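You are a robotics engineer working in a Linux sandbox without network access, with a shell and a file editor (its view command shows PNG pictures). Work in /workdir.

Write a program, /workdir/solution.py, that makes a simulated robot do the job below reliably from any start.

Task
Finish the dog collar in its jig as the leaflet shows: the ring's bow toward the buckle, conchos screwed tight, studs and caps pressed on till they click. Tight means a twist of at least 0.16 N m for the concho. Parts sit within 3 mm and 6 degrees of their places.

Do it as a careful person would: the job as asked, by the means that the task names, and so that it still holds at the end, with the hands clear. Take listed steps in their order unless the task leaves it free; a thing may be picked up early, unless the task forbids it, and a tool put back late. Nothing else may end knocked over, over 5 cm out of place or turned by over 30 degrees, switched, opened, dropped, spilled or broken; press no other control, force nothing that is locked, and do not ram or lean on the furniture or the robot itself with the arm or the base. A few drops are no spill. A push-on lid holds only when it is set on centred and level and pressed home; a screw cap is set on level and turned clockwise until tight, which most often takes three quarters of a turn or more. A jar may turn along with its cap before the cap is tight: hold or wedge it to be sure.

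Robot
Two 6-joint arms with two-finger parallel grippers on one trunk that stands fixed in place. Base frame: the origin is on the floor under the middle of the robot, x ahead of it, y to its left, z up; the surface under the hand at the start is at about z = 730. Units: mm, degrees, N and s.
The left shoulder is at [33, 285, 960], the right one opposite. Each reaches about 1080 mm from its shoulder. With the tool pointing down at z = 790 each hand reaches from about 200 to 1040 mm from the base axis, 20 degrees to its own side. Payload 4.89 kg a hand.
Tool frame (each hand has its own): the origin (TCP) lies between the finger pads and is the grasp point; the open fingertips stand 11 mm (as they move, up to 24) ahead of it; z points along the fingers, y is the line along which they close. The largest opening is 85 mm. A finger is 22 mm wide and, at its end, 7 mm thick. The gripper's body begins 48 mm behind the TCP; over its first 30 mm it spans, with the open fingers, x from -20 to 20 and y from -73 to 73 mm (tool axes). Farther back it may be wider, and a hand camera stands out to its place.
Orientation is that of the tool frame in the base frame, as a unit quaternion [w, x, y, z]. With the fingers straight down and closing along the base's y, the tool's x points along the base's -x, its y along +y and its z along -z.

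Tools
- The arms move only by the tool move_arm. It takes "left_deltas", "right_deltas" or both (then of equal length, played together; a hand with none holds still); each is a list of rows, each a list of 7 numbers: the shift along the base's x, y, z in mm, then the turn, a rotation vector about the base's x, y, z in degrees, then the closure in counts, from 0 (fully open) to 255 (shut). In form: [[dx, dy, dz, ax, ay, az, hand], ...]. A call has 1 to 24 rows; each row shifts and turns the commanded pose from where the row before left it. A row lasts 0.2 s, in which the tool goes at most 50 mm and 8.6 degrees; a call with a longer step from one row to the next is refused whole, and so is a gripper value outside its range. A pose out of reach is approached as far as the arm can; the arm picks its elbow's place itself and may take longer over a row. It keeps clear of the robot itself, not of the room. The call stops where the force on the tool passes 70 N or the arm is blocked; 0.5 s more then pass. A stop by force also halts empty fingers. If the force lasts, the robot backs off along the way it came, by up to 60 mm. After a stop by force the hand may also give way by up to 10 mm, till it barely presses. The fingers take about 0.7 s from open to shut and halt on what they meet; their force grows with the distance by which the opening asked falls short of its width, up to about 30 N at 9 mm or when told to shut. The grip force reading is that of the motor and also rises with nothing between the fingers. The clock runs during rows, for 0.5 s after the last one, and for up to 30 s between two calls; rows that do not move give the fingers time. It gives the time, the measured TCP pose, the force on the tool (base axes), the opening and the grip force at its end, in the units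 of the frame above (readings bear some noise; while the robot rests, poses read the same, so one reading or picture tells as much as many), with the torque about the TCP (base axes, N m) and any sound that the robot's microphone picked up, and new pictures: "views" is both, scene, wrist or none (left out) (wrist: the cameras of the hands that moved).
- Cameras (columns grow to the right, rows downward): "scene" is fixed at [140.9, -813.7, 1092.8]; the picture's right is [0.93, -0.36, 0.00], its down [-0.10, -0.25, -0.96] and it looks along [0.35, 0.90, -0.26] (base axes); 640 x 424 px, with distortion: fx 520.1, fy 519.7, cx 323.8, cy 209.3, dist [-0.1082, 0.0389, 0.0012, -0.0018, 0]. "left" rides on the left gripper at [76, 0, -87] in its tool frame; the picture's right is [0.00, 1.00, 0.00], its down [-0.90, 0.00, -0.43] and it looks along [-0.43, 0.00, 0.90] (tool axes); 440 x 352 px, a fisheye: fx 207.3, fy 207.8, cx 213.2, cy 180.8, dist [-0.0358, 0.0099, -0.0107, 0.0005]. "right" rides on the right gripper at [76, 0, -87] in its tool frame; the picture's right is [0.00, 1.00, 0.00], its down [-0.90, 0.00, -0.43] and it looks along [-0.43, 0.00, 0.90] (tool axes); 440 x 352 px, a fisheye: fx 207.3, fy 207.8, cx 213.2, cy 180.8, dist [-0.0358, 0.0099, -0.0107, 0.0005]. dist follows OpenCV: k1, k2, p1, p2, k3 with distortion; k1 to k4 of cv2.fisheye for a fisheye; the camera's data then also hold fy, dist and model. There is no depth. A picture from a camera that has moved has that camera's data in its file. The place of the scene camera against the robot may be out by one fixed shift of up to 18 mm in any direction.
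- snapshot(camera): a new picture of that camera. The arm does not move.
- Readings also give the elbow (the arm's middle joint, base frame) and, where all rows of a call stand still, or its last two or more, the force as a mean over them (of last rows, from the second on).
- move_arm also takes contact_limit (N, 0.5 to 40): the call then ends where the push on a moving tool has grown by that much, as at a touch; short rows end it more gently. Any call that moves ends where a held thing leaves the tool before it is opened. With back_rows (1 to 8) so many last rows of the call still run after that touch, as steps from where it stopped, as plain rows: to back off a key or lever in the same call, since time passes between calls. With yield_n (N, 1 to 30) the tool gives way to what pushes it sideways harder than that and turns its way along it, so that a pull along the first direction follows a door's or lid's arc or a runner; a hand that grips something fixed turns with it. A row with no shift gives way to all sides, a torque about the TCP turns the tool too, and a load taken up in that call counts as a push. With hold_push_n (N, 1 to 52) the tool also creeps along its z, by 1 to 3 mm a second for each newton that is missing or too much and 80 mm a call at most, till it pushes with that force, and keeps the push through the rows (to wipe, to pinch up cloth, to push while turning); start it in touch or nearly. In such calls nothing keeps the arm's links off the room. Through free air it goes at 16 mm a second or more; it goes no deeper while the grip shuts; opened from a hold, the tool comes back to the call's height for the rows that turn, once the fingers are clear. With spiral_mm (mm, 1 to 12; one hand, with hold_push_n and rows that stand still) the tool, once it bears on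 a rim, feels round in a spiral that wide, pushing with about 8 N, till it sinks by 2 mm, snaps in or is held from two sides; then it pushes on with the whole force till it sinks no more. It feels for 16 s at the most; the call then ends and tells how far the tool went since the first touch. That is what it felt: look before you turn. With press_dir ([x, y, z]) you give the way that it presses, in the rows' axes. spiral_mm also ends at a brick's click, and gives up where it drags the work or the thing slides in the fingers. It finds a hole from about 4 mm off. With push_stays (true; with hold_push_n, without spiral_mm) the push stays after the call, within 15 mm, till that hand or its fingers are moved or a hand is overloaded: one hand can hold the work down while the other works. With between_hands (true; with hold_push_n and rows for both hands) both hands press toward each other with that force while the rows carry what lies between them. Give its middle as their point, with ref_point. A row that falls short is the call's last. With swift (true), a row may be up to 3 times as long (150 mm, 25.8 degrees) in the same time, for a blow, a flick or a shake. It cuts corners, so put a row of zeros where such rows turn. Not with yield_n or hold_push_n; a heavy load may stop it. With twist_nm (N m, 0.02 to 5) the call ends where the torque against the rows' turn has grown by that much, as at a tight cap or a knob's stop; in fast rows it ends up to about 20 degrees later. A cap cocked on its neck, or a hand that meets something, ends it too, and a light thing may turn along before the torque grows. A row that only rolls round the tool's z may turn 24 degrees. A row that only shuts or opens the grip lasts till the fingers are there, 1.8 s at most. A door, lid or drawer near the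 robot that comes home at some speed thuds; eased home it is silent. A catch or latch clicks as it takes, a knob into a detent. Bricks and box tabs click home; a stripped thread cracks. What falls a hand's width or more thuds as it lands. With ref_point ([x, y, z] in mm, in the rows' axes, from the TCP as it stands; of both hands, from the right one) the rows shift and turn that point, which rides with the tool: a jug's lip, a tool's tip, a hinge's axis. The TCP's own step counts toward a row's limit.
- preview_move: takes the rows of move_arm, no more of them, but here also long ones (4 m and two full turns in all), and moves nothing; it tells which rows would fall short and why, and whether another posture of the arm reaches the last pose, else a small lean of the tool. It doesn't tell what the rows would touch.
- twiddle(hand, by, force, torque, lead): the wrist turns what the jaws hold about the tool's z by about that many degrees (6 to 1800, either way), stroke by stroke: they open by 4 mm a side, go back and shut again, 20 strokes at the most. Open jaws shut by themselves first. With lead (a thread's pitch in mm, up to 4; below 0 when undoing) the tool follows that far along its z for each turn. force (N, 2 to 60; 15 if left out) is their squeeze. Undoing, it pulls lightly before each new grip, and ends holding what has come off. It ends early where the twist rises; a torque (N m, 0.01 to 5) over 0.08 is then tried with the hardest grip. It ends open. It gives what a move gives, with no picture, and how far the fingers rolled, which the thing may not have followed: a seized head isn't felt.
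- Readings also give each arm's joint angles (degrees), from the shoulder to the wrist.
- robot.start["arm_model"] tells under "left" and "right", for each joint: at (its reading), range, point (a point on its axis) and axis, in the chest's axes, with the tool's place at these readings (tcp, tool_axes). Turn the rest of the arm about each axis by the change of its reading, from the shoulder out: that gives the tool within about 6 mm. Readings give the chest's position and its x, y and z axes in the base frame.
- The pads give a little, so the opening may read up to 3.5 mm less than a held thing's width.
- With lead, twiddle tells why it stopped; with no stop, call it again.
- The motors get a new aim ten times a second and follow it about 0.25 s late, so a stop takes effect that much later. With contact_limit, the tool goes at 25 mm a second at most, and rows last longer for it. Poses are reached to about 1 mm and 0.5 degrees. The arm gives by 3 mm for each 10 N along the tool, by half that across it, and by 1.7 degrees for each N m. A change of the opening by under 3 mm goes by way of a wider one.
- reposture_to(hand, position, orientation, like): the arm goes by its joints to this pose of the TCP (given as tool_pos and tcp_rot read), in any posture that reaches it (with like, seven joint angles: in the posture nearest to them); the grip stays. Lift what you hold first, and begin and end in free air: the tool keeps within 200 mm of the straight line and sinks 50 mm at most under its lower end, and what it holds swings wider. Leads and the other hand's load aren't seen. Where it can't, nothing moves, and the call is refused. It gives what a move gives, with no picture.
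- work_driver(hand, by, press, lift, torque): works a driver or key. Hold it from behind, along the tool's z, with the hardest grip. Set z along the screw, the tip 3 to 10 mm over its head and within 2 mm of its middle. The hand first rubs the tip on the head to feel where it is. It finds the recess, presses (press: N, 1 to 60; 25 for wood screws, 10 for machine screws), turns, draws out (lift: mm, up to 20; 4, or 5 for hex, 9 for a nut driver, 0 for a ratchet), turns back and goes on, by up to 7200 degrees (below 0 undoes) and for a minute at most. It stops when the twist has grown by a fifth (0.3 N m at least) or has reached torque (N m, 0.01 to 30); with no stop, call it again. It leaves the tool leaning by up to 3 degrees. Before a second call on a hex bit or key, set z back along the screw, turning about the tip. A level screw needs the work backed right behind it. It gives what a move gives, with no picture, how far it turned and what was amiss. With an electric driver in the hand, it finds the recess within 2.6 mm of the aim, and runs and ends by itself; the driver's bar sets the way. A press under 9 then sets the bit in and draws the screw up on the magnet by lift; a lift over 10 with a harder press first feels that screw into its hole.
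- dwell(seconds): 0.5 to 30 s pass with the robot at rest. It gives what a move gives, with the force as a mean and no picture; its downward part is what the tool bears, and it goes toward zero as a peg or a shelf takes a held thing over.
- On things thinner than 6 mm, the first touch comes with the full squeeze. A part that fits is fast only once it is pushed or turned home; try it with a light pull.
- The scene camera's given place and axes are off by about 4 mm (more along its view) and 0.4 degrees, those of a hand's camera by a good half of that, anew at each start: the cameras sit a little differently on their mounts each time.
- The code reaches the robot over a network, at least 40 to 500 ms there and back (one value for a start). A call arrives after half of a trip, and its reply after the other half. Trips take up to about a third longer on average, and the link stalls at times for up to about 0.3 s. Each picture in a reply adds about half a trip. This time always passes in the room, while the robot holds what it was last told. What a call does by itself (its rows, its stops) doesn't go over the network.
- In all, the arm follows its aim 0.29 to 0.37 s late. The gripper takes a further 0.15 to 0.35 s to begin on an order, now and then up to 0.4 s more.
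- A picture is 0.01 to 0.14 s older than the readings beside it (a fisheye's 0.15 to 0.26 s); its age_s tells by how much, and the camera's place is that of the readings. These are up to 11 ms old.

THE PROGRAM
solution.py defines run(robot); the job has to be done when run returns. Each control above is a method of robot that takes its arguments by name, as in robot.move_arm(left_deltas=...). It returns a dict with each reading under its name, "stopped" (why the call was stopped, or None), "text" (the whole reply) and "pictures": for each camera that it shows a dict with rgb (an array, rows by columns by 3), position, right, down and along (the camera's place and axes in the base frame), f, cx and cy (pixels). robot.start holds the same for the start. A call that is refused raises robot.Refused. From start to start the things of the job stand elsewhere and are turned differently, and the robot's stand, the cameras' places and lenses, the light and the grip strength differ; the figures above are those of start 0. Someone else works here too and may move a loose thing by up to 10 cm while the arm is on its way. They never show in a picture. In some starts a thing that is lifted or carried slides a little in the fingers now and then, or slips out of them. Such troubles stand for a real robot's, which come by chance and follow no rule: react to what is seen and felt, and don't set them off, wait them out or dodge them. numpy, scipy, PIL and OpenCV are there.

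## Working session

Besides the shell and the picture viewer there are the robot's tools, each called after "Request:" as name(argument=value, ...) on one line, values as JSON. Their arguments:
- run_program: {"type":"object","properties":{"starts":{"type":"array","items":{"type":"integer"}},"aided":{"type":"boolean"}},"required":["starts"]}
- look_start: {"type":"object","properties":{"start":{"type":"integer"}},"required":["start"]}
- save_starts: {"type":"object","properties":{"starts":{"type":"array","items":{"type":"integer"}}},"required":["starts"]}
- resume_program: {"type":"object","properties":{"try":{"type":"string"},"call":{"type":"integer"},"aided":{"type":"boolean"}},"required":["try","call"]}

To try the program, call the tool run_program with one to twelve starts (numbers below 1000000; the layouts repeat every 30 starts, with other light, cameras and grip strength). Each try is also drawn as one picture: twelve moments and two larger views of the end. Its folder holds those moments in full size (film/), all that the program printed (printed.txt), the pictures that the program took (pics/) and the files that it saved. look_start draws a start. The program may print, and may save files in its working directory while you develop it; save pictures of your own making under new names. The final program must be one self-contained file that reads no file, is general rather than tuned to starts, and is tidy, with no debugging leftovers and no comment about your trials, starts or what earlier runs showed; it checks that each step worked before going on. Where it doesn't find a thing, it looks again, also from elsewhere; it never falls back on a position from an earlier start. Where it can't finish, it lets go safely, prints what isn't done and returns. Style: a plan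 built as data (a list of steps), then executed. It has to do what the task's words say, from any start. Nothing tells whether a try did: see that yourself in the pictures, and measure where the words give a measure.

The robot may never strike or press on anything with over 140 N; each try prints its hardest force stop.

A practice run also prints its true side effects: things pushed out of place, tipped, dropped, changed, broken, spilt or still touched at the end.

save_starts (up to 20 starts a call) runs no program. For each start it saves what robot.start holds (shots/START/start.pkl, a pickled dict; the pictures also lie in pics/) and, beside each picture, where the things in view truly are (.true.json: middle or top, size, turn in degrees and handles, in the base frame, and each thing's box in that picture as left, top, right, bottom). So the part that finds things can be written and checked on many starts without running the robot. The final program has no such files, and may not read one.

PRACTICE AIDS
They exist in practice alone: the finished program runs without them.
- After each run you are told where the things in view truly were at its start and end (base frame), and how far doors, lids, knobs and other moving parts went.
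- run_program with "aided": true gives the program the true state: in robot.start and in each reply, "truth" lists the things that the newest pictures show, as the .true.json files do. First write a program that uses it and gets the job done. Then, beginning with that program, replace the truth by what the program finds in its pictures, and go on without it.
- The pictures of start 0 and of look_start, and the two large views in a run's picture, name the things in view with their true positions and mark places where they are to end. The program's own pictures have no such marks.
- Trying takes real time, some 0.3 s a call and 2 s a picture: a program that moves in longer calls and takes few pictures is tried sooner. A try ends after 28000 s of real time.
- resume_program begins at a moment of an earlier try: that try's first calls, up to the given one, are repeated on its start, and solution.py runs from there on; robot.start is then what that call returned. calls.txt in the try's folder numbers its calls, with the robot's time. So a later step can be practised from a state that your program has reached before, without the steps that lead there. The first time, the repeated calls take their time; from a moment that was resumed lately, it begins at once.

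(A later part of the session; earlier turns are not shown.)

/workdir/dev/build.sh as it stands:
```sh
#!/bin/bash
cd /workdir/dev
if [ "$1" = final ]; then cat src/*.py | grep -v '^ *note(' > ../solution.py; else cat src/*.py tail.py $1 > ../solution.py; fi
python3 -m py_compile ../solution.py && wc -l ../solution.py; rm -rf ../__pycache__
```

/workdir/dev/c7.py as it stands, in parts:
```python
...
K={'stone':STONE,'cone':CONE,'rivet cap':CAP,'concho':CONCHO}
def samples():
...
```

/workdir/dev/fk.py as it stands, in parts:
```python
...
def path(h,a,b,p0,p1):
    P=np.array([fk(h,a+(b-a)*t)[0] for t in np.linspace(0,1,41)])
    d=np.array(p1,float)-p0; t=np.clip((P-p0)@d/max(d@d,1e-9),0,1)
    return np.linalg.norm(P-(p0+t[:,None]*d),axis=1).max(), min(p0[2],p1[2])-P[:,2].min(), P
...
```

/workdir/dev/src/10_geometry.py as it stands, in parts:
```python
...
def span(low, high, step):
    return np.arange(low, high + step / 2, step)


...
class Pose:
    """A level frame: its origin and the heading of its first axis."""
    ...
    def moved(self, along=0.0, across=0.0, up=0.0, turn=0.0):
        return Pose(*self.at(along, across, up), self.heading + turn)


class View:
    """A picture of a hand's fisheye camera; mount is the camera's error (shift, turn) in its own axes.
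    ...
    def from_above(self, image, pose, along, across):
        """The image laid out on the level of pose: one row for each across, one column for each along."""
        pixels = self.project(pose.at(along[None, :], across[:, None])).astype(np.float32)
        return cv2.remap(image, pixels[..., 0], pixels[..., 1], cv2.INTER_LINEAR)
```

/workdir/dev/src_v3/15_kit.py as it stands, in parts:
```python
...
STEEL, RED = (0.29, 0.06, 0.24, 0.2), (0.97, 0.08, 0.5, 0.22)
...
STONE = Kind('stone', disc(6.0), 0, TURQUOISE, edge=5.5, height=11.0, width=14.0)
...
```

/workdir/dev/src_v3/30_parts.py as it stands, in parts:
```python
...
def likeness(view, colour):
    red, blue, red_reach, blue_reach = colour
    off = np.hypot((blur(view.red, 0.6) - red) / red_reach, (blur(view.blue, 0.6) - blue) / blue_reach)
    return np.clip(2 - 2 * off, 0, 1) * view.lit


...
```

```bash
cd /workdir; cat dev/src/6*.py
```

```text
# ---------------------------------------------------------------- the plan


@dataclass(frozen=True)
class Step:
    kind: Kind
    place: float       # along the strap, from its middle post toward the buckle
    posts: tuple       # the posts that show the place
    seat: float        # the part's underside over the strap, when it is home
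    finish: str        # the method of Job that completes the step and checks it
    tips: float        # the fingertips over the part's underside
    shift: float = 0   # the fingers' middle from the part's origin, toward the buckle

    @property
    def is_laid(self):
        """Whether the part just lies there, with no click or thread to hold it."""
        return self.kind in (RING, KEEPER, ROSETTE)

    def __str__(self):
        return f'{self.kind.name} at {self.place:+g} mm'


RIVETS = (225.5, 194.5)
PLAN = [
    Step(RING, 210, RIVETS, 0.0, 'true_ring', tips=-2.0, shift=10),
    Step(KEEPER, 210, RIVETS, 0.0, 'check_laid', tips=3.5),
    Step(CAP, 225.5, (225.5,), 2.6, 'press_home', tips=1.3, shift=3.5),
    Step(CAP, 194.5, (194.5,), 2.6, 'press_home', tips=1.3, shift=-3.5),
    *[Step(ROSETTE, place, (place,), 0.0, 'check_laid', tips=-2.0) for place in (100, 0, -100)],
    *[Step(CONCHO, place, (place,), 3.0, 'screw_tight', tips=1.0) for place in (100, 0, -100)],
    *[Step(CONE, place, (place,), 0.0, 'press_home', tips=1.4) for place in (164, 36, -36, -164)],
    *[Step(STONE, place, (place,), 0.0, 'press_home', tips=1.4) for place in (136, 64, -64, -136)],
]

# ---------------------------------------------------------------- doing it

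ATTEMPTS = 7
CARRY = 35.0                    # a carried part's underside over the mat
SEATED, TIGHT, FIRM = 0.15, 0.19, 0.30   # N m; the task asks for 0.16
SURVEY_STANDS = ([(15, 150), (15, -150)], [(70, 170), (70, 0), (70, -170)])


@dataclass
class Hold:
    kind: Kind
    origin: np.ndarray  # its origin in the tool's frame
    turn: float         # its heading less the hand's yaw


def fingertips(opening):
    return np.array([0, 0, fingertip_reach(opening)])


def clearance(pose, half_length, half_width, discs):
    """How far the nearest of the discs is from a rectangle round pose."""
    along, across = pose.local(discs[:, :2])
    gaps = np.hypot(np.maximum(np.abs(along) - half_length, 0), np.maximum(np.abs(across) - half_width, 0))
    return (gaps - discs[:, 2]).min()


class Job:
    def __init__(self, robot):
        self.hands = [Hand(robot, 'left'), Hand(robot, 'right')]
        self.hand = self.hands[0]
        self.mat_top = MAT_TOP
        self.mat = self.strap = None
        self.loose, self.pedestals, self.doubted = [], [], []
        self.done = []

    # getting to know the bench

    def set_up(self):
        self.hands[1].to(z=1100).park()
        self.hand.to(z=1100)
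        overview = self.overview()
        self.mat_top, views = self.calibrate()
        overview.set_mount(self.hand.mount)
        if not self.find_work(overview):
            self.overview()
        self.loose = self.parts_in(views[:2])
        self.pedestals = [replace(part) for part in self.loose if part.score > 0.68 and not self.on_jig(part.middle)]

    def overview(self):
        hand = self.hand
        for xy in ((420, 0), (470, 120), (470, -120), (520, 0)):
            view = hand.to(xy, 1050, hand.within_range(0)).look()
            if self.find_work(view):
                return view
        raise Trouble('the mat with the jig is not in sight')

    def find_work(self, view):
        mat = find_mat(view, self.mat_top)
        strap = mat and find_strap(view, mat)
        if strap:
            self.mat, self.strap = mat, strap
        return bool(strap)

    def calibrate(self):
        """Find how the camera sits on the hand from views of the mat's grid; gives the mat's height and the views."""
        hand, side, views = self.hand, self.hand.side, []
        stands = [(15, 150, 115, 0, 0), (15, -150, 115, 0, 0), (-40, 30, 90, 90, 0),
                  (-40, -60, 90, -90, 25), (-40, -60, 90, -90, -25), (-40, 0, TRAVEL, -90, 0)]
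        for aside in (0, 40):
            for x, y, up, yaw, lean in stands:
                if abs(side * yaw - hand.yaw) > 60:
                    hand.to().roll(side * yaw - hand.yaw)
                views.append(hand.to(self.mat.xy + [x, side * (y + aside)], self.mat.z + up, side * yaw, (side * lean, 0)).look())
            mount, top, scatter = calibrate(views, self.mat)
            if scatter < 0.3:
                hand.mount, hand.calibrated = mount, True
                for view in views:
                    view.set_mount(mount)
                return top, views
        raise Trouble(f'the {hand.name} camera could not be set up on the grid')

    def on_jig(self, xy):
        along, across = self.strap.local(xy)
        return abs(along) < JIG_SIZE[0] / 2 + 4 and abs(across) < JIG_SIZE[1] / 2

    def is_fitted(self, part):
        """Whether this is the buckle, or all or a piece of something that is in its place."""
        if part.kind.colour is STEEL and self.on_jig(part.middle) and self.strap.local(part.middle)[0] > 255:
            return True
        return any(np.linalg.norm(part.middle - self.strap.at(step.place + step.kind.middle)[:2]) < step.kind.width / 2 + 6
                   for step in self.done if step.kind.colour is part.kind.colour)

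    def parts_in(self, views):
        """The loose parts in some views, best first."""
        found = []
        for view in views:
            area = self.mat.moved(np.clip(self.mat.local(view.position)[0], -170, 170), up=PEDESTAL)
            for kind in {step.kind: None for step in PLAN if step not in self.done}:
                for part in match(view, kind, area, 195, 160, least=0.45):
                    raised = view.on_level(view.project(part.pose.at(up=kind.edge)), self.strap.z + kind.edge)
                    if self.on_jig(raised):
                        part.pose = Pose(*raised[:2], self.strap.z, part.pose.heading)
                    at_edge = np.any(np.abs(self.mat.local(part.middle)) > MAT_SIZE / 2 - 18)
                    part.score -= 0.15 * (at_edge + sum(np.linalg.norm(part.middle - xy) < 10 for xy in self.doubted))
                    found.append(part)
        return apart([part for part in found if not self.is_fitted(part)])

    def survey(self, attempt, close_view):
        """Look the whole mat over again, from other stands each time."""
        hand = self.hand
        hand.set_wrist(False)
        if attempt > 1:
            self.overview()
        stands = SURVEY_STANDS[(attempt - 1) % 2]
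        views = [hand.to(self.mat.xy + [x, y * hand.side], self.mat.z + 115, hand.within_range(0)).look() for x, y in stands]
        untouched = [part for part in self.loose if any(self.stands_on(part, old) for old in self.pedestals)]
        self.loose = apart(self.parts_in(views + [close_view]) + untouched)

    def obstacles(self, part=None):
        """Discs that cover what the fingers must keep off: on the jig if the part lies there, or else on the mat."""
        discs = [disc for other in self.loose for disc in other.discs(other.kind.width / 2)]
        if part and self.on_jig(part.middle):
            discs += [[*self.strap.at(place)[:2], 2] for place in POSTS]
            discs += [[*self.strap.at(step.place)[:2], step.kind.width / 2] for step in self.done if step.kind.height > 5]
        else:
            discs += [disc for old in self.pedestals if not (part and self.stands_on(part, old)) for disc in old.discs(min(old.kind.width / 2 - 1, 10))]
            discs += [[*self.strap.at(along, across)[:2], 10] for along in span(-308, 308, 8) for across in (-23, 23)]
        return np.array(discs)

    @staticmethod
    def stands_on(part, pedestal):
        return part.kind is pedestal.kind and np.linalg.norm(part.middle - pedestal.middle) < 4

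    # who does what

    def effort(self, hand, flipped):
        return 3 * (hand is not self.hand) + (flipped != hand.flipped)

    def ways(self, part, step):
        """Each way of bringing a part to its place: cost, hand, and the wrist's posture at either end."""
        target = self.strap.at(step.place)[:2]
        for hand in self.hands:
            for first in hand.wrists_for(part.middle, self.strap.heading):
                for then in hand.wrists_for(target, self.strap.heading):
                    cost = self.effort(hand, first) + 20 * (first != then) + np.sum((part.middle - target) ** 2) / 1e6
                    yield cost, hand, first, then

    def choose(self, step):
        """The part for this step and the way to bring it, such that the later ones of its kind go well too."""
        steps = [step] + [s for s in PLAN if s.kind is step.kind and s is not step and s not in self.done]
        parts = [part for part in self.loose if part.kind is step.kind][:len(steps)]
        parts = [part for part in parts if self.on_jig(part.middle)][:1] or parts
        if not parts:
            raise Trouble(f'no loose {step.kind.name} is in sight')
        best = [[min(self.ways(part, s), key=lambda way: way[0], default=(1e3,)) for part in parts] for s in steps[:len(parts)]]
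        index = linear_sum_assignment([[way[0] for way in row] for row in best])[1][0]
        if len(best[0][index]) == 1:
            raise Trouble(f'the {step.kind.name} is out of reach')
        return parts[index], *best[0][index][1:]

    def take_over(self, hand, flipped):
        self.hand.rise(self.mat.z + TRAVEL)
        if hand is not self.hand:
            self.hand.park()
            self.hand = hand
            hand.to(self.mat.xy + [15, 250 * hand.side], 1000)
        if not hand.calibrated:
            self.calibrate()
        hand.set_wrist(flipped)

    def get_ready_for(self, place):
        """Take the handiest hand and posture for a place on the strap."""
        xy = self.strap.at(place)[:2]
        ways = [(hand, flipped) for hand in self.hands for flipped in hand.wrists_for(xy, self.strap.heading)]
        if not ways:
            raise Trouble('the strap is out of reach')
        self.take_over(*min(ways, key=lambda way: self.effort(*way)))

    def turn_to(self, yaw):
        """Rise to the travelling height and make a large turn there; gives the yaw to end at."""
        hand = self.hand.rise(self.mat.z + TRAVEL - 12)
        yaw = hand.within_range(yaw)
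        if abs(yaw - hand.yaw) > 45:
            hand.to().roll(yaw - hand.yaw)
        return yaw

    def look_down_at(self, xy):
        """A picture from right over a spot, where its height makes no difference."""
        hand = self.hand
        yaws = hand.look_yaws(xy, self.strap.heading, hand.flipped)
        if not yaws:
            raise Trouble(f'the {hand.name} camera cannot get over the spot')
        yaw = self.turn_to(yaws[0])
        return hand.to(xy - (tool_axes(yaw) @ hand.camera)[:2], self.mat.z + TRAVEL, yaw).look()

    # picking

    def locate(self, part):
        """Find the exact pose of a loose part from right over it."""
        for tries_left in (2, 1, 0):
            view = self.look_down_at(part.middle)
            near = [seen for seen in match(view, part.kind, part.pose, 30, 30, least=0.45) if not self.is_fitted(seen)]
            if not near:
                break
            part.pose = near[0].pose
            pose = pinpoint(view, part) or (not tries_left and near[0].score > 0.7 and part.pose)
            if pose and np.linalg.norm(part.middle - view.position[:2]) < 6:
                part.pose = pose
                return
        self.doubted.append(part.middle)
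        raise Trouble(f'the {part.kind.name} is not where it was seen')

    def plan_grip(self, part, step):
        """The part's pose with the heading that the grip gives it, and the spot for the fingers' middle."""
        kind, discs = part.kind, self.obstacles(part)
        first = part.pose.heading if kind.period else self.strap.heading
        grips = [(replace(part.pose, heading=first + turn), shift)
                 for turn in range(0, 360, kind.period or 15) for shift in (step.shift, np.copysign(6.5, step.shift))]

        def worth(grip):
            pose, shift = grip
            room = clearance(pose.moved(shift), 11, kind.width / 2 + 13, discs)
            return min(room, 4) - abs(wrap(pose.heading - self.strap.heading)) / 360 - 0.3 * (shift != step.shift)

        pose, shift = max(grips, key=worth)
        return pose, pose.at(shift)[:2]

    def pick(self, part, step):
        hand, kind = self.hand, step.kind
        self.loose = [other for other in self.loose if other is not part]
        self.locate(part)
        pose, spot = self.plan_grip(part, step)
        yaw = self.turn_to(hand.yaw_across(pose.heading))
        pedestal = next((old for old in self.pedestals if self.stands_on(part, old)), None)
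        flat = kind.height < 5
        if pedestal:
            pose.z = self.mat.z + PEDESTAL
        elif flat:
            pose.z = self.strap.z if self.on_jig(spot) else self.mat.z
        else:
            hand.jaws(0).to(spot, self.mat.z + 60, yaw)
            pose.z = hand.feel_down(fingertips(0), self.mat.z - 1, 3, step=1.8) - kind.height
            note('felt', pose.z - self.mat.z)
            hand.to(z=self.mat.z + 60)
        tips = fingertips(kind.width)
        grounded = flat and not pedestal
        hand.jaws(kind.width + 10).to(spot, self.mat.z + 58, yaw).to(z=pose.z + kind.height + 4 + 9 * grounded + tips[2])
        height = hand.feel_down(tips, pose.z + step.tips - 6 * grounded, 4, step=3)
        if hand.touched and height > pose.z + max(step.tips, 0) + 2:
            raise Trouble(f'the fingers met something on the way down to the {kind.name}')
        if grounded:
            pose.z = height + 1
        hand.settle(tips, spot if hand.touched else [*spot, pose.z + step.tips], 1.3)
        hand.jaws(max(kind.width - 12, 0)).wait().go()
        if abs(hand.opening - kind.width + 1) > 2.5:
            self.pedestals = [old for old in self.pedestals if old is not pedestal]
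            raise Trouble(f'the fingers closed to {hand.opening:.1f} mm on the {kind.name}')
        origin = hand.axes.T @ (pose.at() - hand.position)
        note('origin', origin)
        hand.holding = Hold(kind, origin * [1, 0, 1], 180 * round((pose.heading - yaw) / 180))
        hand.to(z=hand.aim[2] + 8, step=4).to(z=self.mat.z + CARRY + origin[2])

    def carry(self, xy, z, yaw):
        """Queue the way of the held part to a point, above all that is on the mat until it is nearly there."""
        hand = self.hand
        end = np.array([*xy, z]) - tool_axes(yaw) @ hand.holding.origin
        if np.linalg.norm(end[:2] - hand.aim[:2]) > 12:
            level = self.mat.z + CARRY + hand.holding.origin[2]
            hand.rise(level)
            if abs(yaw - hand.yaw) > 45:
                hand.to().roll(yaw - hand.yaw)
            hand.to(end, level, yaw)
        elif hand.aim[2] < end[2]:
            hand.to(z=end[2])
        hand.to(end, end[2], yaw)

    def put_down(self):
        """Lay the held part on the freest spot of the mat nearby."""
        hand, discs = self.hand, self.obstacles()
        spots = [self.mat.moved(along, across) for along in span(-310, 310, 10) for across in span(-110, 110, 10)]
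        spots = [spot for spot in spots if hand.reaches(spot.xy, hand.flipped) and not self.on_jig(spot.xy) and spot.x < self.strap.x]
        half_width = hand.holding.kind.width / 2 + 13
        spot = max(spots, key=lambda s: min(clearance(s, 26, half_width, discs), 8) - np.linalg.norm(s.xy - hand.aim[:2]) / 200)
        self.carry(spot.xy, self.mat.z + 16, hand.within_range(hand.yaw_across(self.mat.heading)))
        hand.feel_down(hand.holding.origin, self.mat.z - 1, 4, step=2)

    # placing

    def locate_place(self, step):
        """The exact pose of a step's place, and the view of it."""
        for aside in (0, 0, 5, -5):
            view = self.look_down_at(self.strap.at(step.place + aside)[:2])
            strap = fit_strap(view, self.strap, step.place, step.posts)
            if strap:
                self.strap = strap
                if np.linalg.norm(strap.at(step.place)[:2] - view.position[:2]) < 7:
                    return strap.moved(step.place), view
        raise Trouble(f'the place for the {step} is not to be made out')

    def set_on(self, step, target):
        """Bring the held part down over its post. Where it lands on top, try the next likeliest spot."""
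        hand, origin = self.hand, self.hand.holding.origin
        yaw = hand.within_range(target.heading - hand.holding.turn)
        top = target.z + POSTS[step.posts[0]]
        end = target.z + step.seat + (max(fingertip_reach(hand.opening) - origin[2], 0) + 0.5 if step.is_laid else -1.5)
        along, across = np.meshgrid(span(-5, 5, 0.25), span(-3, 3, 0.25))
        chance = np.exp(-np.hypot(along / 0.9, across / 0.7))
        for _ in range(8):
            best = blur(chance, 2).argmax()
            xy = target.at(along.flat[best], across.flat[best])[:2]
            self.carry(xy, top + 2, yaw)
            hand.settle(origin, xy, 0.7)
            height = hand.feel_down(origin, end, 5)
            note('lowered', height - target.z, target.local(hand.point(origin)))
            if height < top - 1.4 or 'snap' in hand.heard:
                break
            tried = target.local(hand.point(origin))
            chance *= 1 - 0.85 * np.exp(-(np.hypot(along - tried[0], across - tried[1]) / 1.0) ** 4)
        else:
            raise Trouble(f'the {step} does not go over its post')
        if 'snap' not in hand.heard and (step.finish == 'press_home' or height > end + 4):
            note('pushed', height - target.z)
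            hand.feel_down(origin, end - 4 * (not step.is_laid), 11)
        self.strap = replace(self.strap, **dict(zip('xy', self.strap.xy + hand.point(origin)[:2] - target.xy)))

    def bring(self, step):
        part, hand, first, then = self.choose(step)
        self.take_over(hand, first)
        target = None if first != then or self.on_jig(part.middle) else self.locate_place(step)[0]
        self.pick(part, step)
        hand.set_wrist(then)
        self.set_on(step, target or self.locate_place(step)[0])
        hand.let_go()

    def is_placed(self, step, view):
        """Whether an earlier attempt has left the part on its post."""
        target = self.strap.moved(step.place, up=step.seat)
        near = match(view, step.kind, target, 8, 8, least=0.5)
        if not near or np.any(np.abs(target.local(near[0].pose.xy)) > [4.5, 3]):
            return False
        return not step.is_laid or step.kind is RING and abs(wrap(near[0].pose.heading - target.heading)) < 20

    # finishing

    def check_laid(self, step):
        """See from above that the part lies true to its posts."""
        target, view = self.locate_place(step)
        near = match(view, step.kind, target, 8, 8)
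        if not near:
            raise Trouble(f'the {step} is not to be seen at its place')
        pose = pinpoint(view, near[0]) or near[0].pose
        off, turn = np.linalg.norm(pose.xy - target.xy), wrap(pose.heading - target.heading, step.kind.period or 1)
        note('check', near[0].score, target.local(pose.xy), turn)
        if off > 2.2 or abs(turn) > 6.5:
            raise Trouble(f'the {step} lies {off:.1f} mm and {abs(turn):.0f} degrees off')

    def press_home(self, step):
        """Unless it has clicked already, press on its top with the shut fingers until it does."""
        hand, tips = self.hand, fingertips(0)
        target = self.strap.moved(step.place, up=step.seat + step.kind.height)
        for force in (16, 26):
            if 'snap' in hand.heard:
                return
            yaw = hand.within_range(hand.yaw_across(target.heading))
            hand.rise(target.z + 8 + tips[2]).to(target.xy, yaw=yaw).jaws(0).wait().to(z=target.z + 5 + tips[2])
            height = hand.feel_down(tips, target.z - 12, force)
            note('thumb', height - target.z)
        if 'snap' not in hand.heard:
            raise Trouble(f'the {step} does not click')

    def grip_concho(self, step):
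        """A fresh grip, with the wrist wound back."""
        hand, tips = self.hand, fingertips(step.kind.width)
        target = self.strap.moved(step.place, up=step.seat + 1.8)
        hand.jaws(step.kind.width + 9).wait()
        if np.linalg.norm(hand.aim[:2] - target.xy) > 8:
            hand.to(target.xy).wait().go()
            hand.feel_down(tips, target.z, 4, step=3)
        hand.to(target.xy, target.z + tips[2]).roll(165 - hand.wrist_turn).settle(tips, target.xy, 1.0)
        hand.jaws(0).wait().go()
        if abs(hand.opening - step.kind.width + 0.5) > 2.5:
            raise Trouble(f'the fingers closed to {hand.opening:.1f} mm on the {step}')

    def screw_tight(self, step):
        """Run the concho down in quick strokes; once it is seated, go on in small turns and read the twist after each."""
        hand = self.hand
        for _ in range(7):
            self.grip_concho(step)
            if not hand.roll(-325).go(twist_nm=SEATED):
                continue
            if hand.wrist_turn < -60:
                self.grip_concho(step)
            twists = [0.0]
            while len(twists) < 13 and twists[-1] < FIRM:
                hand.roll(-7).wait().go()
                twists.append(hand.twist)
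            note('twists', twists)
            if np.mean(sorted(twists)[-2:]) > TIGHT:
                hand.let_go()
                return
        raise Trouble(f'the {step} does not get tight')

    def locate_ring_place(self, step):
        """The ring's place, by the rivets' posts or, once these are covered, by their caps; and the view of it."""
        if step not in self.done:
            return self.locate_place(step)
        for aside in (6, 0, 12):
            view = self.look_down_at(self.strap.at(step.place + aside)[:2])
            seen = [match(view, CAP, self.strap.moved(rivet, up=2.6), 9, 9) for rivet in RIVETS]
            if all(seen):
                front, back = (pinpoint(view, near[0]) or near[0].pose for near in seen)
                return Pose(*(front.xy + back.xy) / 2, self.strap.z, self.strap.heading), view
        raise Trouble('the rivet caps are not to be made out')

    def true_ring(self, step):
        """See from above how the ring lies, and set it straight if need be."""
        tips = fingertips(RING.width)
        self.get_ready_for(step.place)
        for allowance in (1.0, 1.25, 1.5, 1.75):
            hand, (place, view) = self.hand, self.locate_ring_place(step)
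            near = match(view, RING, place, 9, 9)
            if not near:
                raise Trouble('the ring is not to be seen at its place')
            ring = pinpoint(view, near[0]) or near[0].pose
            off = np.linalg.norm(ring.at(RING.middle) - place.at(RING.middle))
            turn = abs(wrap(ring.heading - place.heading))
            note('ring', place.local(ring.xy), off, turn)
            if off < 1.5 * allowance and turn < 3.2 * allowance:
                return
            if turn < 30:
                yaw = self.turn_to(hand.yaw_across(place.heading))
                hand.jaws(RING.width + 12).to(ring.at(step.shift), yaw=yaw).to(z=place.z + 14 + tips[2])
                hand.feel_down(tips, place.z - 2, 3, step=2)
                hand.jaws(RING.width - 6).wait().go()
                hand.to(place.at(step.shift)).settle(tips, place.at(step.shift)[:2], 0.6)
                hand.let_go()
        raise Trouble('the ring does not lie straight')

    # carrying out the plan

    def clear_hand(self):
        """Put down what is held, let go and lift off."""
        hand = self.hand
        hand.drop_rows()
        if hand.holding:
            self.put_down()
        hand.let_go().rise(self.mat.z + TRAVEL).to(lean=(0, 0)).go()

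    def take_up_again(self, step, attempt):
        """After a mishap: see where the part has got to, and bring it unless it is on its post."""
        self.clear_hand()
        self.get_ready_for(step.place)
        view = self.look_down_at(self.strap.at(step.place)[:2])
        if not self.is_placed(step, view):
            self.survey(attempt, view)
            self.bring(step)

    def do(self, step):
        note('STEP', str(step))
        for hand in self.hands:
            hand.heard = ''
        for attempt in range(ATTEMPTS):
            try:
                if attempt:
                    self.take_up_again(step, attempt)
                else:
                    self.bring(step)
                getattr(self, step.finish)(step)
                self.done.append(step)
                return
            except Trouble as trouble:
                note('TROUBLE', str(trouble))
                print(f'{step}: {trouble}')
        raise Trouble(f'gave up on the {step}')


def run(robot):
    job = Job(robot)
    try:
        job.set_up()
        for step in PLAN:
            job.do(step)
        job.true_ring(PLAN[0])
        print('The collar is finished.')
    except (Trouble, robot.Refused) as trouble:
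        print(f'Stopped: {trouble}. Not done:', ', '.join(str(step) for step in PLAN if step not in job.done) or 'the last check')
    if job.mat:
        with suppress(Trouble, robot.Refused):
            job.clear_hand()
            job.hand.to(job.strap.xy - [20, 0], job.mat.z + 130, job.hand.within_range(0)).go()
```

```bash
cd /workdir; cat dev/lie.py; echo ------; cat dev/c7.py; echo ------; cat dev/exp4.py; echo -----; cat dev/exp3.py; echo ----; cat dev/tail.py
```

```text
def side_shape(kind):
    """A round part on its side, with its top toward the first axis."""
    rays = unit(np.arange(0, 360, 10))
    radius, half = kind.width / 2, kind.height / 2
    reach = (np.array([[-half, radius], [kind.edge - half, radius], [half, kind.crown]]) @ [rays[0], np.abs(rays[1])]).max(0)
    return lambda along, across: (np.stack([along, across], -1) @ rays - reach).max(-1)


def best_fit(image, shape, turns, cells):
    """The best score of a shape within a square image, and its column, row and turn."""
    fits = []
    for turn in turns:
        distance = shape(*Pose(0, 0, 0, turn).local(cells))
        inside, around = (distance > -2) & (distance < 0), (distance > 0) & (distance < 2)
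        scores = cv2.matchTemplate(image, (inside / inside.sum() - around / around.sum()).astype(np.float32), cv2.TM_CCORR)
        _, best, _, where = cv2.minMaxLoc(scores)
        fits.append((best, *where, turn))
    return max(fits)


def features(view, kind, pose):
    radius = kind.width / 2
    level = pose.moved(up=6)
    window = span(-radius - 9, radius + 9, 0.5)
    cells = np.stack(np.meshgrid(window[12:-12], window[12:-12]), -1)
    like = np.maximum(likeness(view, kind.colour), likeness(view, STEEL) * (kind is STONE))
    body = view.from_above(like, level, window, window)
    flat = best_fit(body, disc(radius), [0], cells)
    side = best_fit(body, side_shape(kind), range(0, 360, 10), cells)
    centre = level.moved(flat[1] / 2 - 6, flat[2] / 2 - 6)
    near = span(-10, 10, 0.5)
    bright = view.from_above(blur(view.light + view.blue, 0.5), centre, near, near)
    pit = cv2.morphologyEx(bright, cv2.MORPH_BLACKHAT, cv2.getStructuringElement(cv2.MORPH_ELLIPSE, (13, 13)))
    pit = blur(pit, 2) * (np.hypot(*np.meshgrid(near, near)) < 5)
    _, depth, _, where = cv2.minMaxLoc(pit)
    return flat[0], side[0], depth, centre, level.moved(side[1] / 2 - 6, side[2] / 2 - 6, turn=side[3]), centre.moved(*near[list(where)])
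------
import pickle, numpy as np, cv2, sys, re, glob, os
exec(''.join(open(f).read() for f in sorted(glob.glob('/workdir/dev/src/*.py'))))
K={'stone':STONE,'cone':CONE,'rivet cap':CAP,'concho':CONCHO}
def samples():
    if os.path.exists('/tmp/lies.pkl'): return pickle.load(open('/tmp/lies.pkl','rb'))
    out=[]
    for run in sorted(glob.glob('/workdir/runs/02[67]*')):
        S=pickle.load(open(run+'/shots.pkl','rb'))
        for l in open(run+'/log.txt'):
            m=re.search(r'# calibrate \[\[(.*?)\] (\S+)',l)
            if m: mount=np.array(m.group(1).split(),float); top=float(m.group(2))
            m=re.search(r'PIC(\d+)',l)
            if m: pic=int(m.group(1))
            m=re.search(r'# STATE (.*?) \d+ tilt (\d+) yaw \S+ \[(\S+) (\S+)',l)
            if m: out.append((m.group(1),int(m.group(2)),(float(m.group(3))+.7,float(m.group(4)),top),mount,S[pic][2]))
    pickle.dump(out,open('/tmp/lies.pkl','wb')); return out
if __name__=='__main__':
    exec(open('/workdir/dev/lie.py').read())
    for k,c in ((CAP,3.5),(CONE,1.5),(STONE,3),(CONCHO,3)): object.__setattr__(k,'crown',c)
    rows=[]
    for i,(name,tilt,xyz,mount,pic) in enumerate(samples()):
        v=View(pic,mount); f,s,d,c,sp,h=features(v,K[name],Pose(*xyz,90))
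        off=c.xy-h.xy
        rows.append((name,tilt,'%d: f%.2f s%.2f d%.2f off%.1f dirs %d %d'%(i,f,s,d,np.linalg.norm(off),wrap(sp.heading),np.degrees(np.arctan2(off[1],off[0])))))
    for r in sorted(rows): print(*r)
------


# ======== turn-over tests
import random
NAMES = {'rivet cap': CAP, 'cone stud': CONE, 'turquoise stud': STONE, 'concho': CONCHO}
def truth_near(job, xy, kind):
    T = [t for t in job.hand.reply.get('truth') or [] if NAMES.get(t['name']) is kind]
    T = [t for t in T if np.linalg.norm(np.array(t['centre'][:2]) - xy) < 45]
    return min(T, key=lambda t: np.linalg.norm(np.array(t['centre'][:2]) - xy)) if T else None
def clearing(job, yaw):
    hand, discs = job.hand, job.obstacles()
    spots = [job.mat.moved(a, b) for a in span(-310, 310, 5) for b in span(-110, 110, 5)]
    spots = [s for s in spots if s.x < job.strap.x - 60 and all(hand.reaches(s.xy + d * unit(yaw), False) for d in (-125, 0, 216))]
    return max(spots, key=lambda s: min(clearance(replace(s, heading=yaw).moved(8), 20, job.half, discs), 12) - np.linalg.norm(s.xy - hand.aim[:2]) / 500)
def stroke(job, kind, xy, heading, ground, u, first=-30, then=60, up=1.0):
    hand = job.hand
    yaw = job.turn_to(heading + 180)
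    corner = np.array([11, 0, fingertip_reach(kind.width)])
    spot = xy - u * unit(yaw)
    hand.jaws(kind.width + 10).lead(corner, [*spot, job.mat.z + 40], yaw, (0, first)).lead(corner, [*spot, ground + 8], yaw, (0, first))
    h = hand.feel_down(corner, ground + 0.7, 4, step=2.5)
    hand.settle(corner, spot if hand.touched else [*spot, ground + 0.7], 1.2)
    hand.jaws(max(kind.width - 12, 0)).wait().go()
    note('tilted grip', h - ground, hand.touched, hand.opening)
    if hand.opening < kind.width - 4: raise Trouble('missed')
    hand.to(z=job.mat.z + 62)
    yaw = job.turn_to(-90 * hand.side)
    job.half = kind.width / 2 + 14
    goal = clearing(job, yaw)
    corner = corner * [-1, 1, 1]
    hand.to(goal.xy, job.mat.z + 62, yaw, (0, 0)).lead(corner, [*goal.xy, job.mat.z + 30], yaw, (0, then)).to(z=hand.aim[2] - 25 + up)
    h = hand.feel_down(corner, job.mat.z + up, 4, step=2)
    note('tilted down', h - job.mat.z, hand.touched, hand.opening)
    hand.let_go().wait().to(z=job.mat.z + 50).to(z=job.mat.z + TRAVEL, lean=(0, 0)).go()
    return goal.xy - 6 * unit(yaw), yaw
def exp(robot):
    rng = random.Random()
    job = Job(robot); job.set_up(); hand = job.hand
    for kind, count in ((STONE, 2), (CONE, 2), (CAP, 1), (CONCHO, 1)):
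        parts = [p for p in job.loose if p.kind is kind and p.score > 0.7 and hand.wrists_for(p.middle, 90)[:1] == [False] and hand.reaches(p.middle - 125 * unit(-90), False)]
        parts = sorted(parts, key=lambda p: -p.pose.y)[:2 if kind is STONE else 9]
        for part in parts[::-1][:count]:
            note('STEP', kind.name)
            try:
                job.locate(part)
                job.loose = [p for p in job.loose if p is not part]
                xy, ground, u = part.middle, job.mat.z + 4.5, 4
                for k in range(4):
                    wild = rng.random() < 0.5
                    xy, yaw = stroke(job, kind, xy, 90 + rng.uniform(-10, 10), ground, u, then=rng.choice((20, 35, 45, 60)) if wild else 60, up=rng.uniform(1, 14) if wild else 1)
                    job.look_down_at(xy)
                    t = truth_near(job, xy, kind)
                    if not t: note('LOST'); break
                    xy = np.array(t['centre'][:2], float)
                    job.look_down_at(xy)
                    note('STATE', kind.name, k, 'tilt', t['tilt'], 'yaw', t['yaw'], t['centre'], 'wild' if wild else '')
                    ground, u = job.mat.z, (6 if t['tilt'] > 140 else 4 if t['tilt'] > 40 else 1.5)
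                    if kind is CONCHO and 40 < t['tilt'] < 140: u = 9
                job.loose.append(Sighting(kind, Pose(*xy, job.mat.z, 90), 1))
            except Trouble as t:
                note('TROUBLE', str(t)); job.clear_hand()
_run = exp
-----


# ======== drop tests
import random
_rng = random.Random()
_go = Hand.go
_state = {'plan': None, 'dropped': 0}
_pick = Job.pick
def _pick2(self, part, step):
    _pick(self, part, step)
    _state['plan'] = _state['dropped'] < 1
Job.pick = _pick2
def _go2(self, **options):
    if self.holding and _state['plan'] and len(self.rows) > 6:
        _state['plan'] = False; _state['dropped'] += 1
        self.wait(4)
        k = _rng.randrange(1, len(self.rows) - 5)
        for row in self.rows[k:k + 2]:
            row[6] = closure(self.holding.kind.width + 6)
        note('DROP', k, len(self.rows) - 4)
    return _go(self, **options)
Hand.go = _go2
_do = Job.do
def _do2(self, step):
    _state['dropped'] = 0 if _rng.random() < PDROP else 1
    try: _do(self, step)
    except Trouble as t:
        note('GAVEUP', str(t)); self.clear_hand(); self.done.append(step)
Job.do = _do2
Job.screw_tight = lambda self, step: None
PDROP = 0.75
ATTEMPTS = 5
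----


# ======== development only
import sys, time, traceback
_log = open('log.txt', 'w')
_npic = [0]
def _fmt(x):
    if isinstance(x, Pose): return '<%.2f %.2f %.2f h%.1f>' % (x.x, x.y, x.z, x.heading)
    if isinstance(x, Sighting): return '%s%s %.2f' % (x.kind.name, _fmt(x.pose), x.score)
    if isinstance(x, (float, np.floating)): return '%.2f' % x
    if isinstance(x, np.ndarray) and x.ndim == 0: return '%.2f' % x
    if isinstance(x, (list, tuple, np.ndarray)): return '[' + ' '.join(_fmt(v) for v in x) + ']'
    return str(x)
def note(*a):
    _log.write('  # ' + ' '.join(_fmt(x) for x in a) + '\n'); _log.flush()
class _Spy:
    def __init__(s, r): s._r = r; s.start = r.start; s.Refused = r.Refused; s.n = 0; s.shots = []
    def __getattr__(s, name):
        f = getattr(s._r, name)
        def call(**kw):
            r = f(**kw); s.n += 1
            if r.get('time_s', 0) > 1800: raise RuntimeError('too long')
            who = [fr.name for fr in traceback.extract_stack()[:-1] if fr.name not in ('go', 'run', '_run', 'do', 'fit', '<module>', '<listcomp>')][-3:]
            h = 'left' if 'left_deltas' in kw or kw.get('hand', kw.get('camera')) == 'left' else 'right'
            rows = kw.get(h + '_deltas')
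            opt = {k: v for k, v in kw.items() if not k.endswith('deltas') and k not in ('position', 'orientation', 'like')}
            ex = {k: v for k, v in r.items() if k not in ('time_s', 'text', 'stopped', 'pictures', 'truth', 'chest position', 'chest axes') and not k.startswith(('left_', 'right_')) and 'joints allow' not in k}
            pic = ''
            for c, p in (r.get('pictures') or {}).items():
                pic = 'PIC%d' % len(s.shots); s.shots.append(('/'.join(who), c, p))
            if h + '_tool_pos' in r:
                w, x, y, z = r[h + '_tcp_rot']; e = Rotation.from_matrix(Rotation.from_quat([x, y, z, w]).as_matrix() @ DOWN.T).as_euler('zyx', degrees=True)
                _log.write('%d %.1f %s %s n%s %s p%s e%s j6 %.0f F%s T%s w%.1f %s %s %s\n' % (s.n, r['time_s'], h[0], '/'.join(who), len(rows) if rows else name, opt or '', r[h + '_tool_pos'], np.round(e, 1).tolist(), r[h + '_joint angles'][6],
                    r.get(h + '_mean force', r[h + '_ft_force']), r[h + '_torque'], r[h + '_gripper_width'], (r['stopped'] or '')[:100], ex or '', pic))
                _log.flush()
            return r
        return call
def _spy(name):
    f = globals()[name]
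    def g(*a, **k):
        r = f(*a, **k); note(name, r); return r
    globals()[name] = g
for _n in ('calibrate', 'find_strap', 'fit_strap', 'pinpoint'): _spy(_n)
_pi = Job.parts_in
def _parts_in(self, views):
    r = _pi(self, views); note('parts', len(r), r); return r
Job.parts_in = _parts_in
_run = run
def run(robot):
    import pickle
    spy = _Spy(robot)
    try: _run(spy)
    except Exception:
        _log.write(traceback.format_exc()); raise
    finally:
        _log.close(); pickle.dump(spy.shots, open('shots.pkl', 'wb'))
```

```bash
cd /workdir; dev/build.sh final; python3 dev/c7.py | paste - - | expand -t 70
```

```text
1132 ../solution.py
concho 0 103: f0.75 s0.42 d0.21 off3.0 dirs -40 -99                   concho 0 117: f0.78 s0.42 d0.23 off2.9 dirs 30 -149
concho 0 12: f0.79 s0.42 d0.27 off2.8 dirs -140 -45                   concho 0 36: f0.78 s0.42 d0.32 off2.8 dirs 120 -45
concho 0 80: f0.78 s0.40 d0.21 off3.0 dirs 60 -170                    concho 28 58: f0.76 s0.42 d0.11 off1.5 dirs 140 0
concho 38 57: f0.68 s0.43 d0.10 off4.6 dirs 130 -77                   concho 89 60: f0.26 s0.66 d0.34 off4.5 dirs 70 0
concho 90 100: f0.21 s0.62 d0.19 off4.6 dirs -90 -12                  concho 90 118: f0.20 s0.66 d0.16 off4.6 dirs -90 -139
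concho 90 11: f0.23 s0.67 d0.43 off1.8 dirs 90 56                     concho 90 33: f0.23 s0.67 d0.16 off1.6 dirs -80 -71
concho 90 35: f0.18 s0.70 d0.13 off4.7 dirs 90 -161                   concho 90 4: f0.23 s0.67 d0.25 off4.9 dirs -90 -156
concho 90 77: f0.18 s0.66 d0.28 off2.0 dirs -90 -90                   concho 90 79: f0.22 s0.64 d0.19 off2.0 dirs 90 90
concho 90 9: f0.18 s0.65 d0.33 off4.5 dirs -90 180                    concho 111 116: f0.23 s0.61 d0.19 off2.0 dirs 100 0
concho 142 102: f0.63 s0.36 d0.77 off2.2 dirs -140 63                 concho 160 115: f0.72 s0.48 d1.17 off0.5 dirs 110 180
concho 161 59: f0.75 s0.47 d0.98 off0.7 dirs -50 -45                  concho 180 101: f0.65 s0.43 d0.48 off1.0 dirs 140 0
concho 180 10: f0.69 s0.44 d1.04 off1.1 dirs -140 -26                 concho 180 34: f0.61 s0.42 d1.21 off0.7 dirs 130 -45
concho 180 5: f0.68 s0.44 d1.72 off0.7 dirs -130 -45                  concho 180 78: f0.59 s0.43 d0.54 off0.7 dirs -50 45
cone 0 27: f0.72 s0.61 d0.05 off4.5 dirs 90 173                       cone 0 28: f0.77 s0.66 d0.07 off4.9 dirs -180 -23
cone 0 3: f0.80 s0.64 d0.03 off4.9 dirs 90 -156                       cone 0 72: f0.64 s0.55 d0.04 off4.9 dirs 90 135
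cone 0 94: f0.82 s0.66 d0.02 off4.9 dirs -100 -113                    cone 90 0: f0.63 s0.78 d0.12 off4.9 dirs -90 135
cone 90 112: f0.63 s0.74 d0.07 off4.9 dirs -90 156                    cone 90 113: f0.63 s0.77 d0.08 off4.9 dirs -80 156
cone 90 114: f0.58 s0.78 d0.08 off4.9 dirs -180 66                    cone 90 21: f0.64 s0.79 d0.13 off4.9 dirs -90 156
cone 90 26: f0.63 s0.76 d0.09 off4.9 dirs 80 -156                     cone 90 45: f0.61 s0.82 d0.07 off4.9 dirs -90 23
cone 90 49: f0.63 s0.79 d0.08 off4.9 dirs -90 135                     cone 90 69: f0.62 s0.76 d0.06 off4.9 dirs -90 -66
cone 90 89: f0.59 s0.79 d0.10 off4.9 dirs -100 135                    cone 90 90: f0.59 s0.74 d0.08 off4.9 dirs -90 156
cone 90 93: f0.62 s0.78 d0.06 off4.9 dirs 90 -156                     cone 90 95: f0.58 s0.72 d0.17 off4.9 dirs -90 -66
cone 124 108: f0.69 s0.61 d0.29 off3.5 dirs 10 -81                    cone 124 110: f0.65 s0.58 d0.30 off3.4 dirs 70 63
cone 124 111: f0.56 s0.52 d0.35 off3.4 dirs 80 63                     cone 124 23: f0.61 s0.56 d0.56 off3.2 dirs -180 71
cone 124 24: f0.53 s0.55 d0.40 off4.5 dirs -180 63                    cone 124 25: f0.72 s0.66 d0.43 off3.5 dirs -90 -81
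cone 124 2: f0.68 s0.61 d0.48 off3.6 dirs 90 74                       cone 124 47: f0.53 s0.52 d0.35 off4.0 dirs -180 60
cone 124 48: f0.75 s0.68 d0.39 off3.0 dirs 80 80                      cone 124 51: f0.57 s0.50 d0.36 off3.2 dirs -80 51
cone 124 52: f0.57 s0.54 d0.36 off3.6 dirs -180 56                    cone 124 70: f0.64 s0.66 d0.31 off3.0 dirs 20 -80
cone 124 71: f0.75 s0.68 d0.40 off2.7 dirs 80 68                      cone 124 91: f0.71 s0.62 d0.29 off3.0 dirs -100 -90
cone 124 92: f0.74 s0.69 d0.43 off2.5 dirs -100 -101                  cone 180 109: f0.64 s0.59 d1.10 off0.5 dirs -10 0
cone 180 1: f0.69 s0.61 d1.14 off0.5 dirs -90 0                       cone 180 22: f0.67 s0.59 d1.41 off0.0 dirs -10 0
cone 180 46: f0.68 s0.61 d1.23 off0.0 dirs -180 0                     cone 180 50: f0.65 s0.60 d0.52 off0.5 dirs -100 180
rivet cap 0 32: f0.73 s0.63 d0.39 off4.7 dirs 130 18                  rivet cap 0 56: f0.81 s0.66 d0.20 off4.7 dirs -80 57
rivet cap 0 99: f0.79 s0.66 d0.20 off4.3 dirs 120 69                  rivet cap 90 29: f0.44 s0.71 d0.66 off2.8 dirs -90 135
rivet cap 90 31: f0.47 s0.72 d0.71 off4.6 dirs 90 -12                 rivet cap 90 53: f0.48 s0.77 d0.56 off4.6 dirs -90 102
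rivet cap 90 55: f0.44 s0.65 d0.67 off2.8 dirs -90 -45                rivet cap 90 6: f0.48 s0.76 d0.56 off4.7 dirs -90 108
rivet cap 90 73: f0.49 s0.76 d0.50 off4.0 dirs -90 -90                rivet cap 90 76: f0.49 s0.76 d0.43 off3.4 dirs 90 116
rivet cap 90 8: f0.47 s0.75 d0.48 off4.9 dirs 90 -66                  rivet cap 90 96: f0.49 s0.76 d0.57 off4.5 dirs -90 90
rivet cap 90 98: f0.48 s0.76 d0.47 off4.9 dirs 90 -66                 rivet cap 180 30: f0.82 s0.57 d0.98 off0.5 dirs -170 90
rivet cap 180 54: f0.87 s0.62 d1.16 off0.0 dirs -10 0                 rivet cap 180 74: f0.84 s0.59 d1.48 off0.0 dirs -10 0
rivet cap 180 75: f0.84 s0.62 d1.47 off0.0 dirs 120 0                 rivet cap 180 7: f0.78 s0.57 d0.66 off1.6 dirs -130 108
rivet cap 180 97: f0.82 s0.61 d0.67 off1.6 dirs -20 71                stone 0 104: f0.46 s0.56 d0.04 off3.5 dirs 90 171
stone 0 15: f0.48 s0.61 d0.04 off4.9 dirs -180 113                    stone 0 20: f0.49 s0.62 d0.01 off4.9 dirs -70 -135
stone 0 44: f0.48 s0.56 d0.09 off4.1 dirs 90 75                       stone 0 86: f0.48 s0.54 d0.03 off3.5 dirs 90 -171
stone 90 105: f0.46 s0.69 d0.18 off4.9 dirs -80 -66                   stone 90 13: f0.51 s0.71 d0.12 off4.9 dirs -90 -66
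stone 90 16: f0.54 s0.70 d0.05 off4.9 dirs -90 156                    stone 90 17: f0.54 s0.72 d0.08 off4.9 dirs -90 -113
stone 90 19: f0.51 s0.75 d0.21 off4.9 dirs 90 113                     stone 90 37: f0.52 s0.74 d0.08 off4.9 dirs -90 -66
stone 90 41: f0.50 s0.74 d0.18 off4.9 dirs -90 -113                   stone 90 61: f0.52 s0.68 d0.14 off4.9 dirs -90 -66
stone 90 64: f0.52 s0.73 d0.05 off4.9 dirs 90 66                      stone 90 65: f0.47 s0.67 d0.06 off4.9 dirs -90 -113
stone 90 84: f0.58 s0.72 d0.18 off4.9 dirs -120 -135                  stone 90 85: f0.45 s0.66 d0.21 off4.6 dirs 100 102
stone 118 83: f0.37 s0.51 d0.16 off3.6 dirs -110 74                   stone 121 14: f0.49 s0.62 d0.33 off3.2 dirs -50 108
stone 139 106: f0.72 s0.67 d0.60 off1.5 dirs -90 -90                  stone 139 40: f0.76 s0.68 d0.63 off1.0 dirs 90 90
stone 139 43: f0.78 s0.68 d0.70 off1.8 dirs -90 56                    stone 139 87: f0.74 s0.67 d0.71 off1.1 dirs 90 -63
stone 139 88: f0.74 s0.67 d0.61 off1.6 dirs -20 71                    stone 164 107: f0.75 s0.64 d0.69 off0.0 dirs -180 0
stone 164 39: f0.72 s0.66 d0.99 off0.0 dirs -180 0                    stone 164 42: f0.72 s0.66 d1.37 off0.7 dirs -180 45
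stone 164 62: f0.70 s0.64 d0.76 off0.0 dirs -180 0                    stone 164 63: f0.72 s0.65 d1.12 off0.0 dirs 90 0
stone 164 66: f0.69 s0.63 d1.02 off0.0 dirs -180 0                    stone 164 67: f0.71 s0.65 d0.92 off0.0 dirs -180 0
stone 164 68: f0.74 s0.66 d1.05 off0.0 dirs -180 0                    stone 164 81: f0.71 s0.65 d1.08 off0.5 dirs -180 0
stone 180 18: f0.68 s0.64 d1.78 off0.0 dirs -180 0                    stone 180 38: f0.71 s0.65 d0.86 off0.0 dirs -90 0
stone 180 82: f0.67 s0.64 d1.53 off0.5 dirs 90 0                      
```

```bash
cd /workdir; cat > dev/c8.py <<'E'
import sys; sys.path.insert(0,'/workdir/dev')
from c7 import *
S=samples()
ids=[int(a) for a in sys.argv[1:]]
tiles=[]
for i in ids:
    name,tilt,xyz,mount,pic=S[i]; v=View(pic,mount); w=span(-16,16,0.2)
    P=Pose(*xyz,0).moved(up=6)
    rgb=v.from_above(np.asarray(pic['rgb']),P,w,w[::-1])
    like=v.from_above(np.maximum(likeness(v,K[name].colour),likeness(v,STEEL)*(K[name] is STONE)),P,w,w[::-1])
    t=np.vstack([np.clip(rgb*1.4,0,255).astype(np.uint8),cv2.cvtColor((like*255).astype(np.uint8),cv2.COLOR_GRAY2RGB)]).copy()
    cv2.putText(t,'%d %s %d'%(i,name[:5],tilt),(2,12),0,0.45,(255,255,0),1); tiles.append(t)
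n=8
while len(tiles)%n: tiles.append(tiles[0]*0)
cv2.imwrite('/tmp/o.png',np.vstack([np.hstack(tiles[k:k+n]) for k in range(0,len(tiles),n)])[...,::-1])
E
python3 dev/c8.py 104 15 44 83 14 84 85 13 43 87 24 47 114 57 58 102
```

```text
(no output)
```

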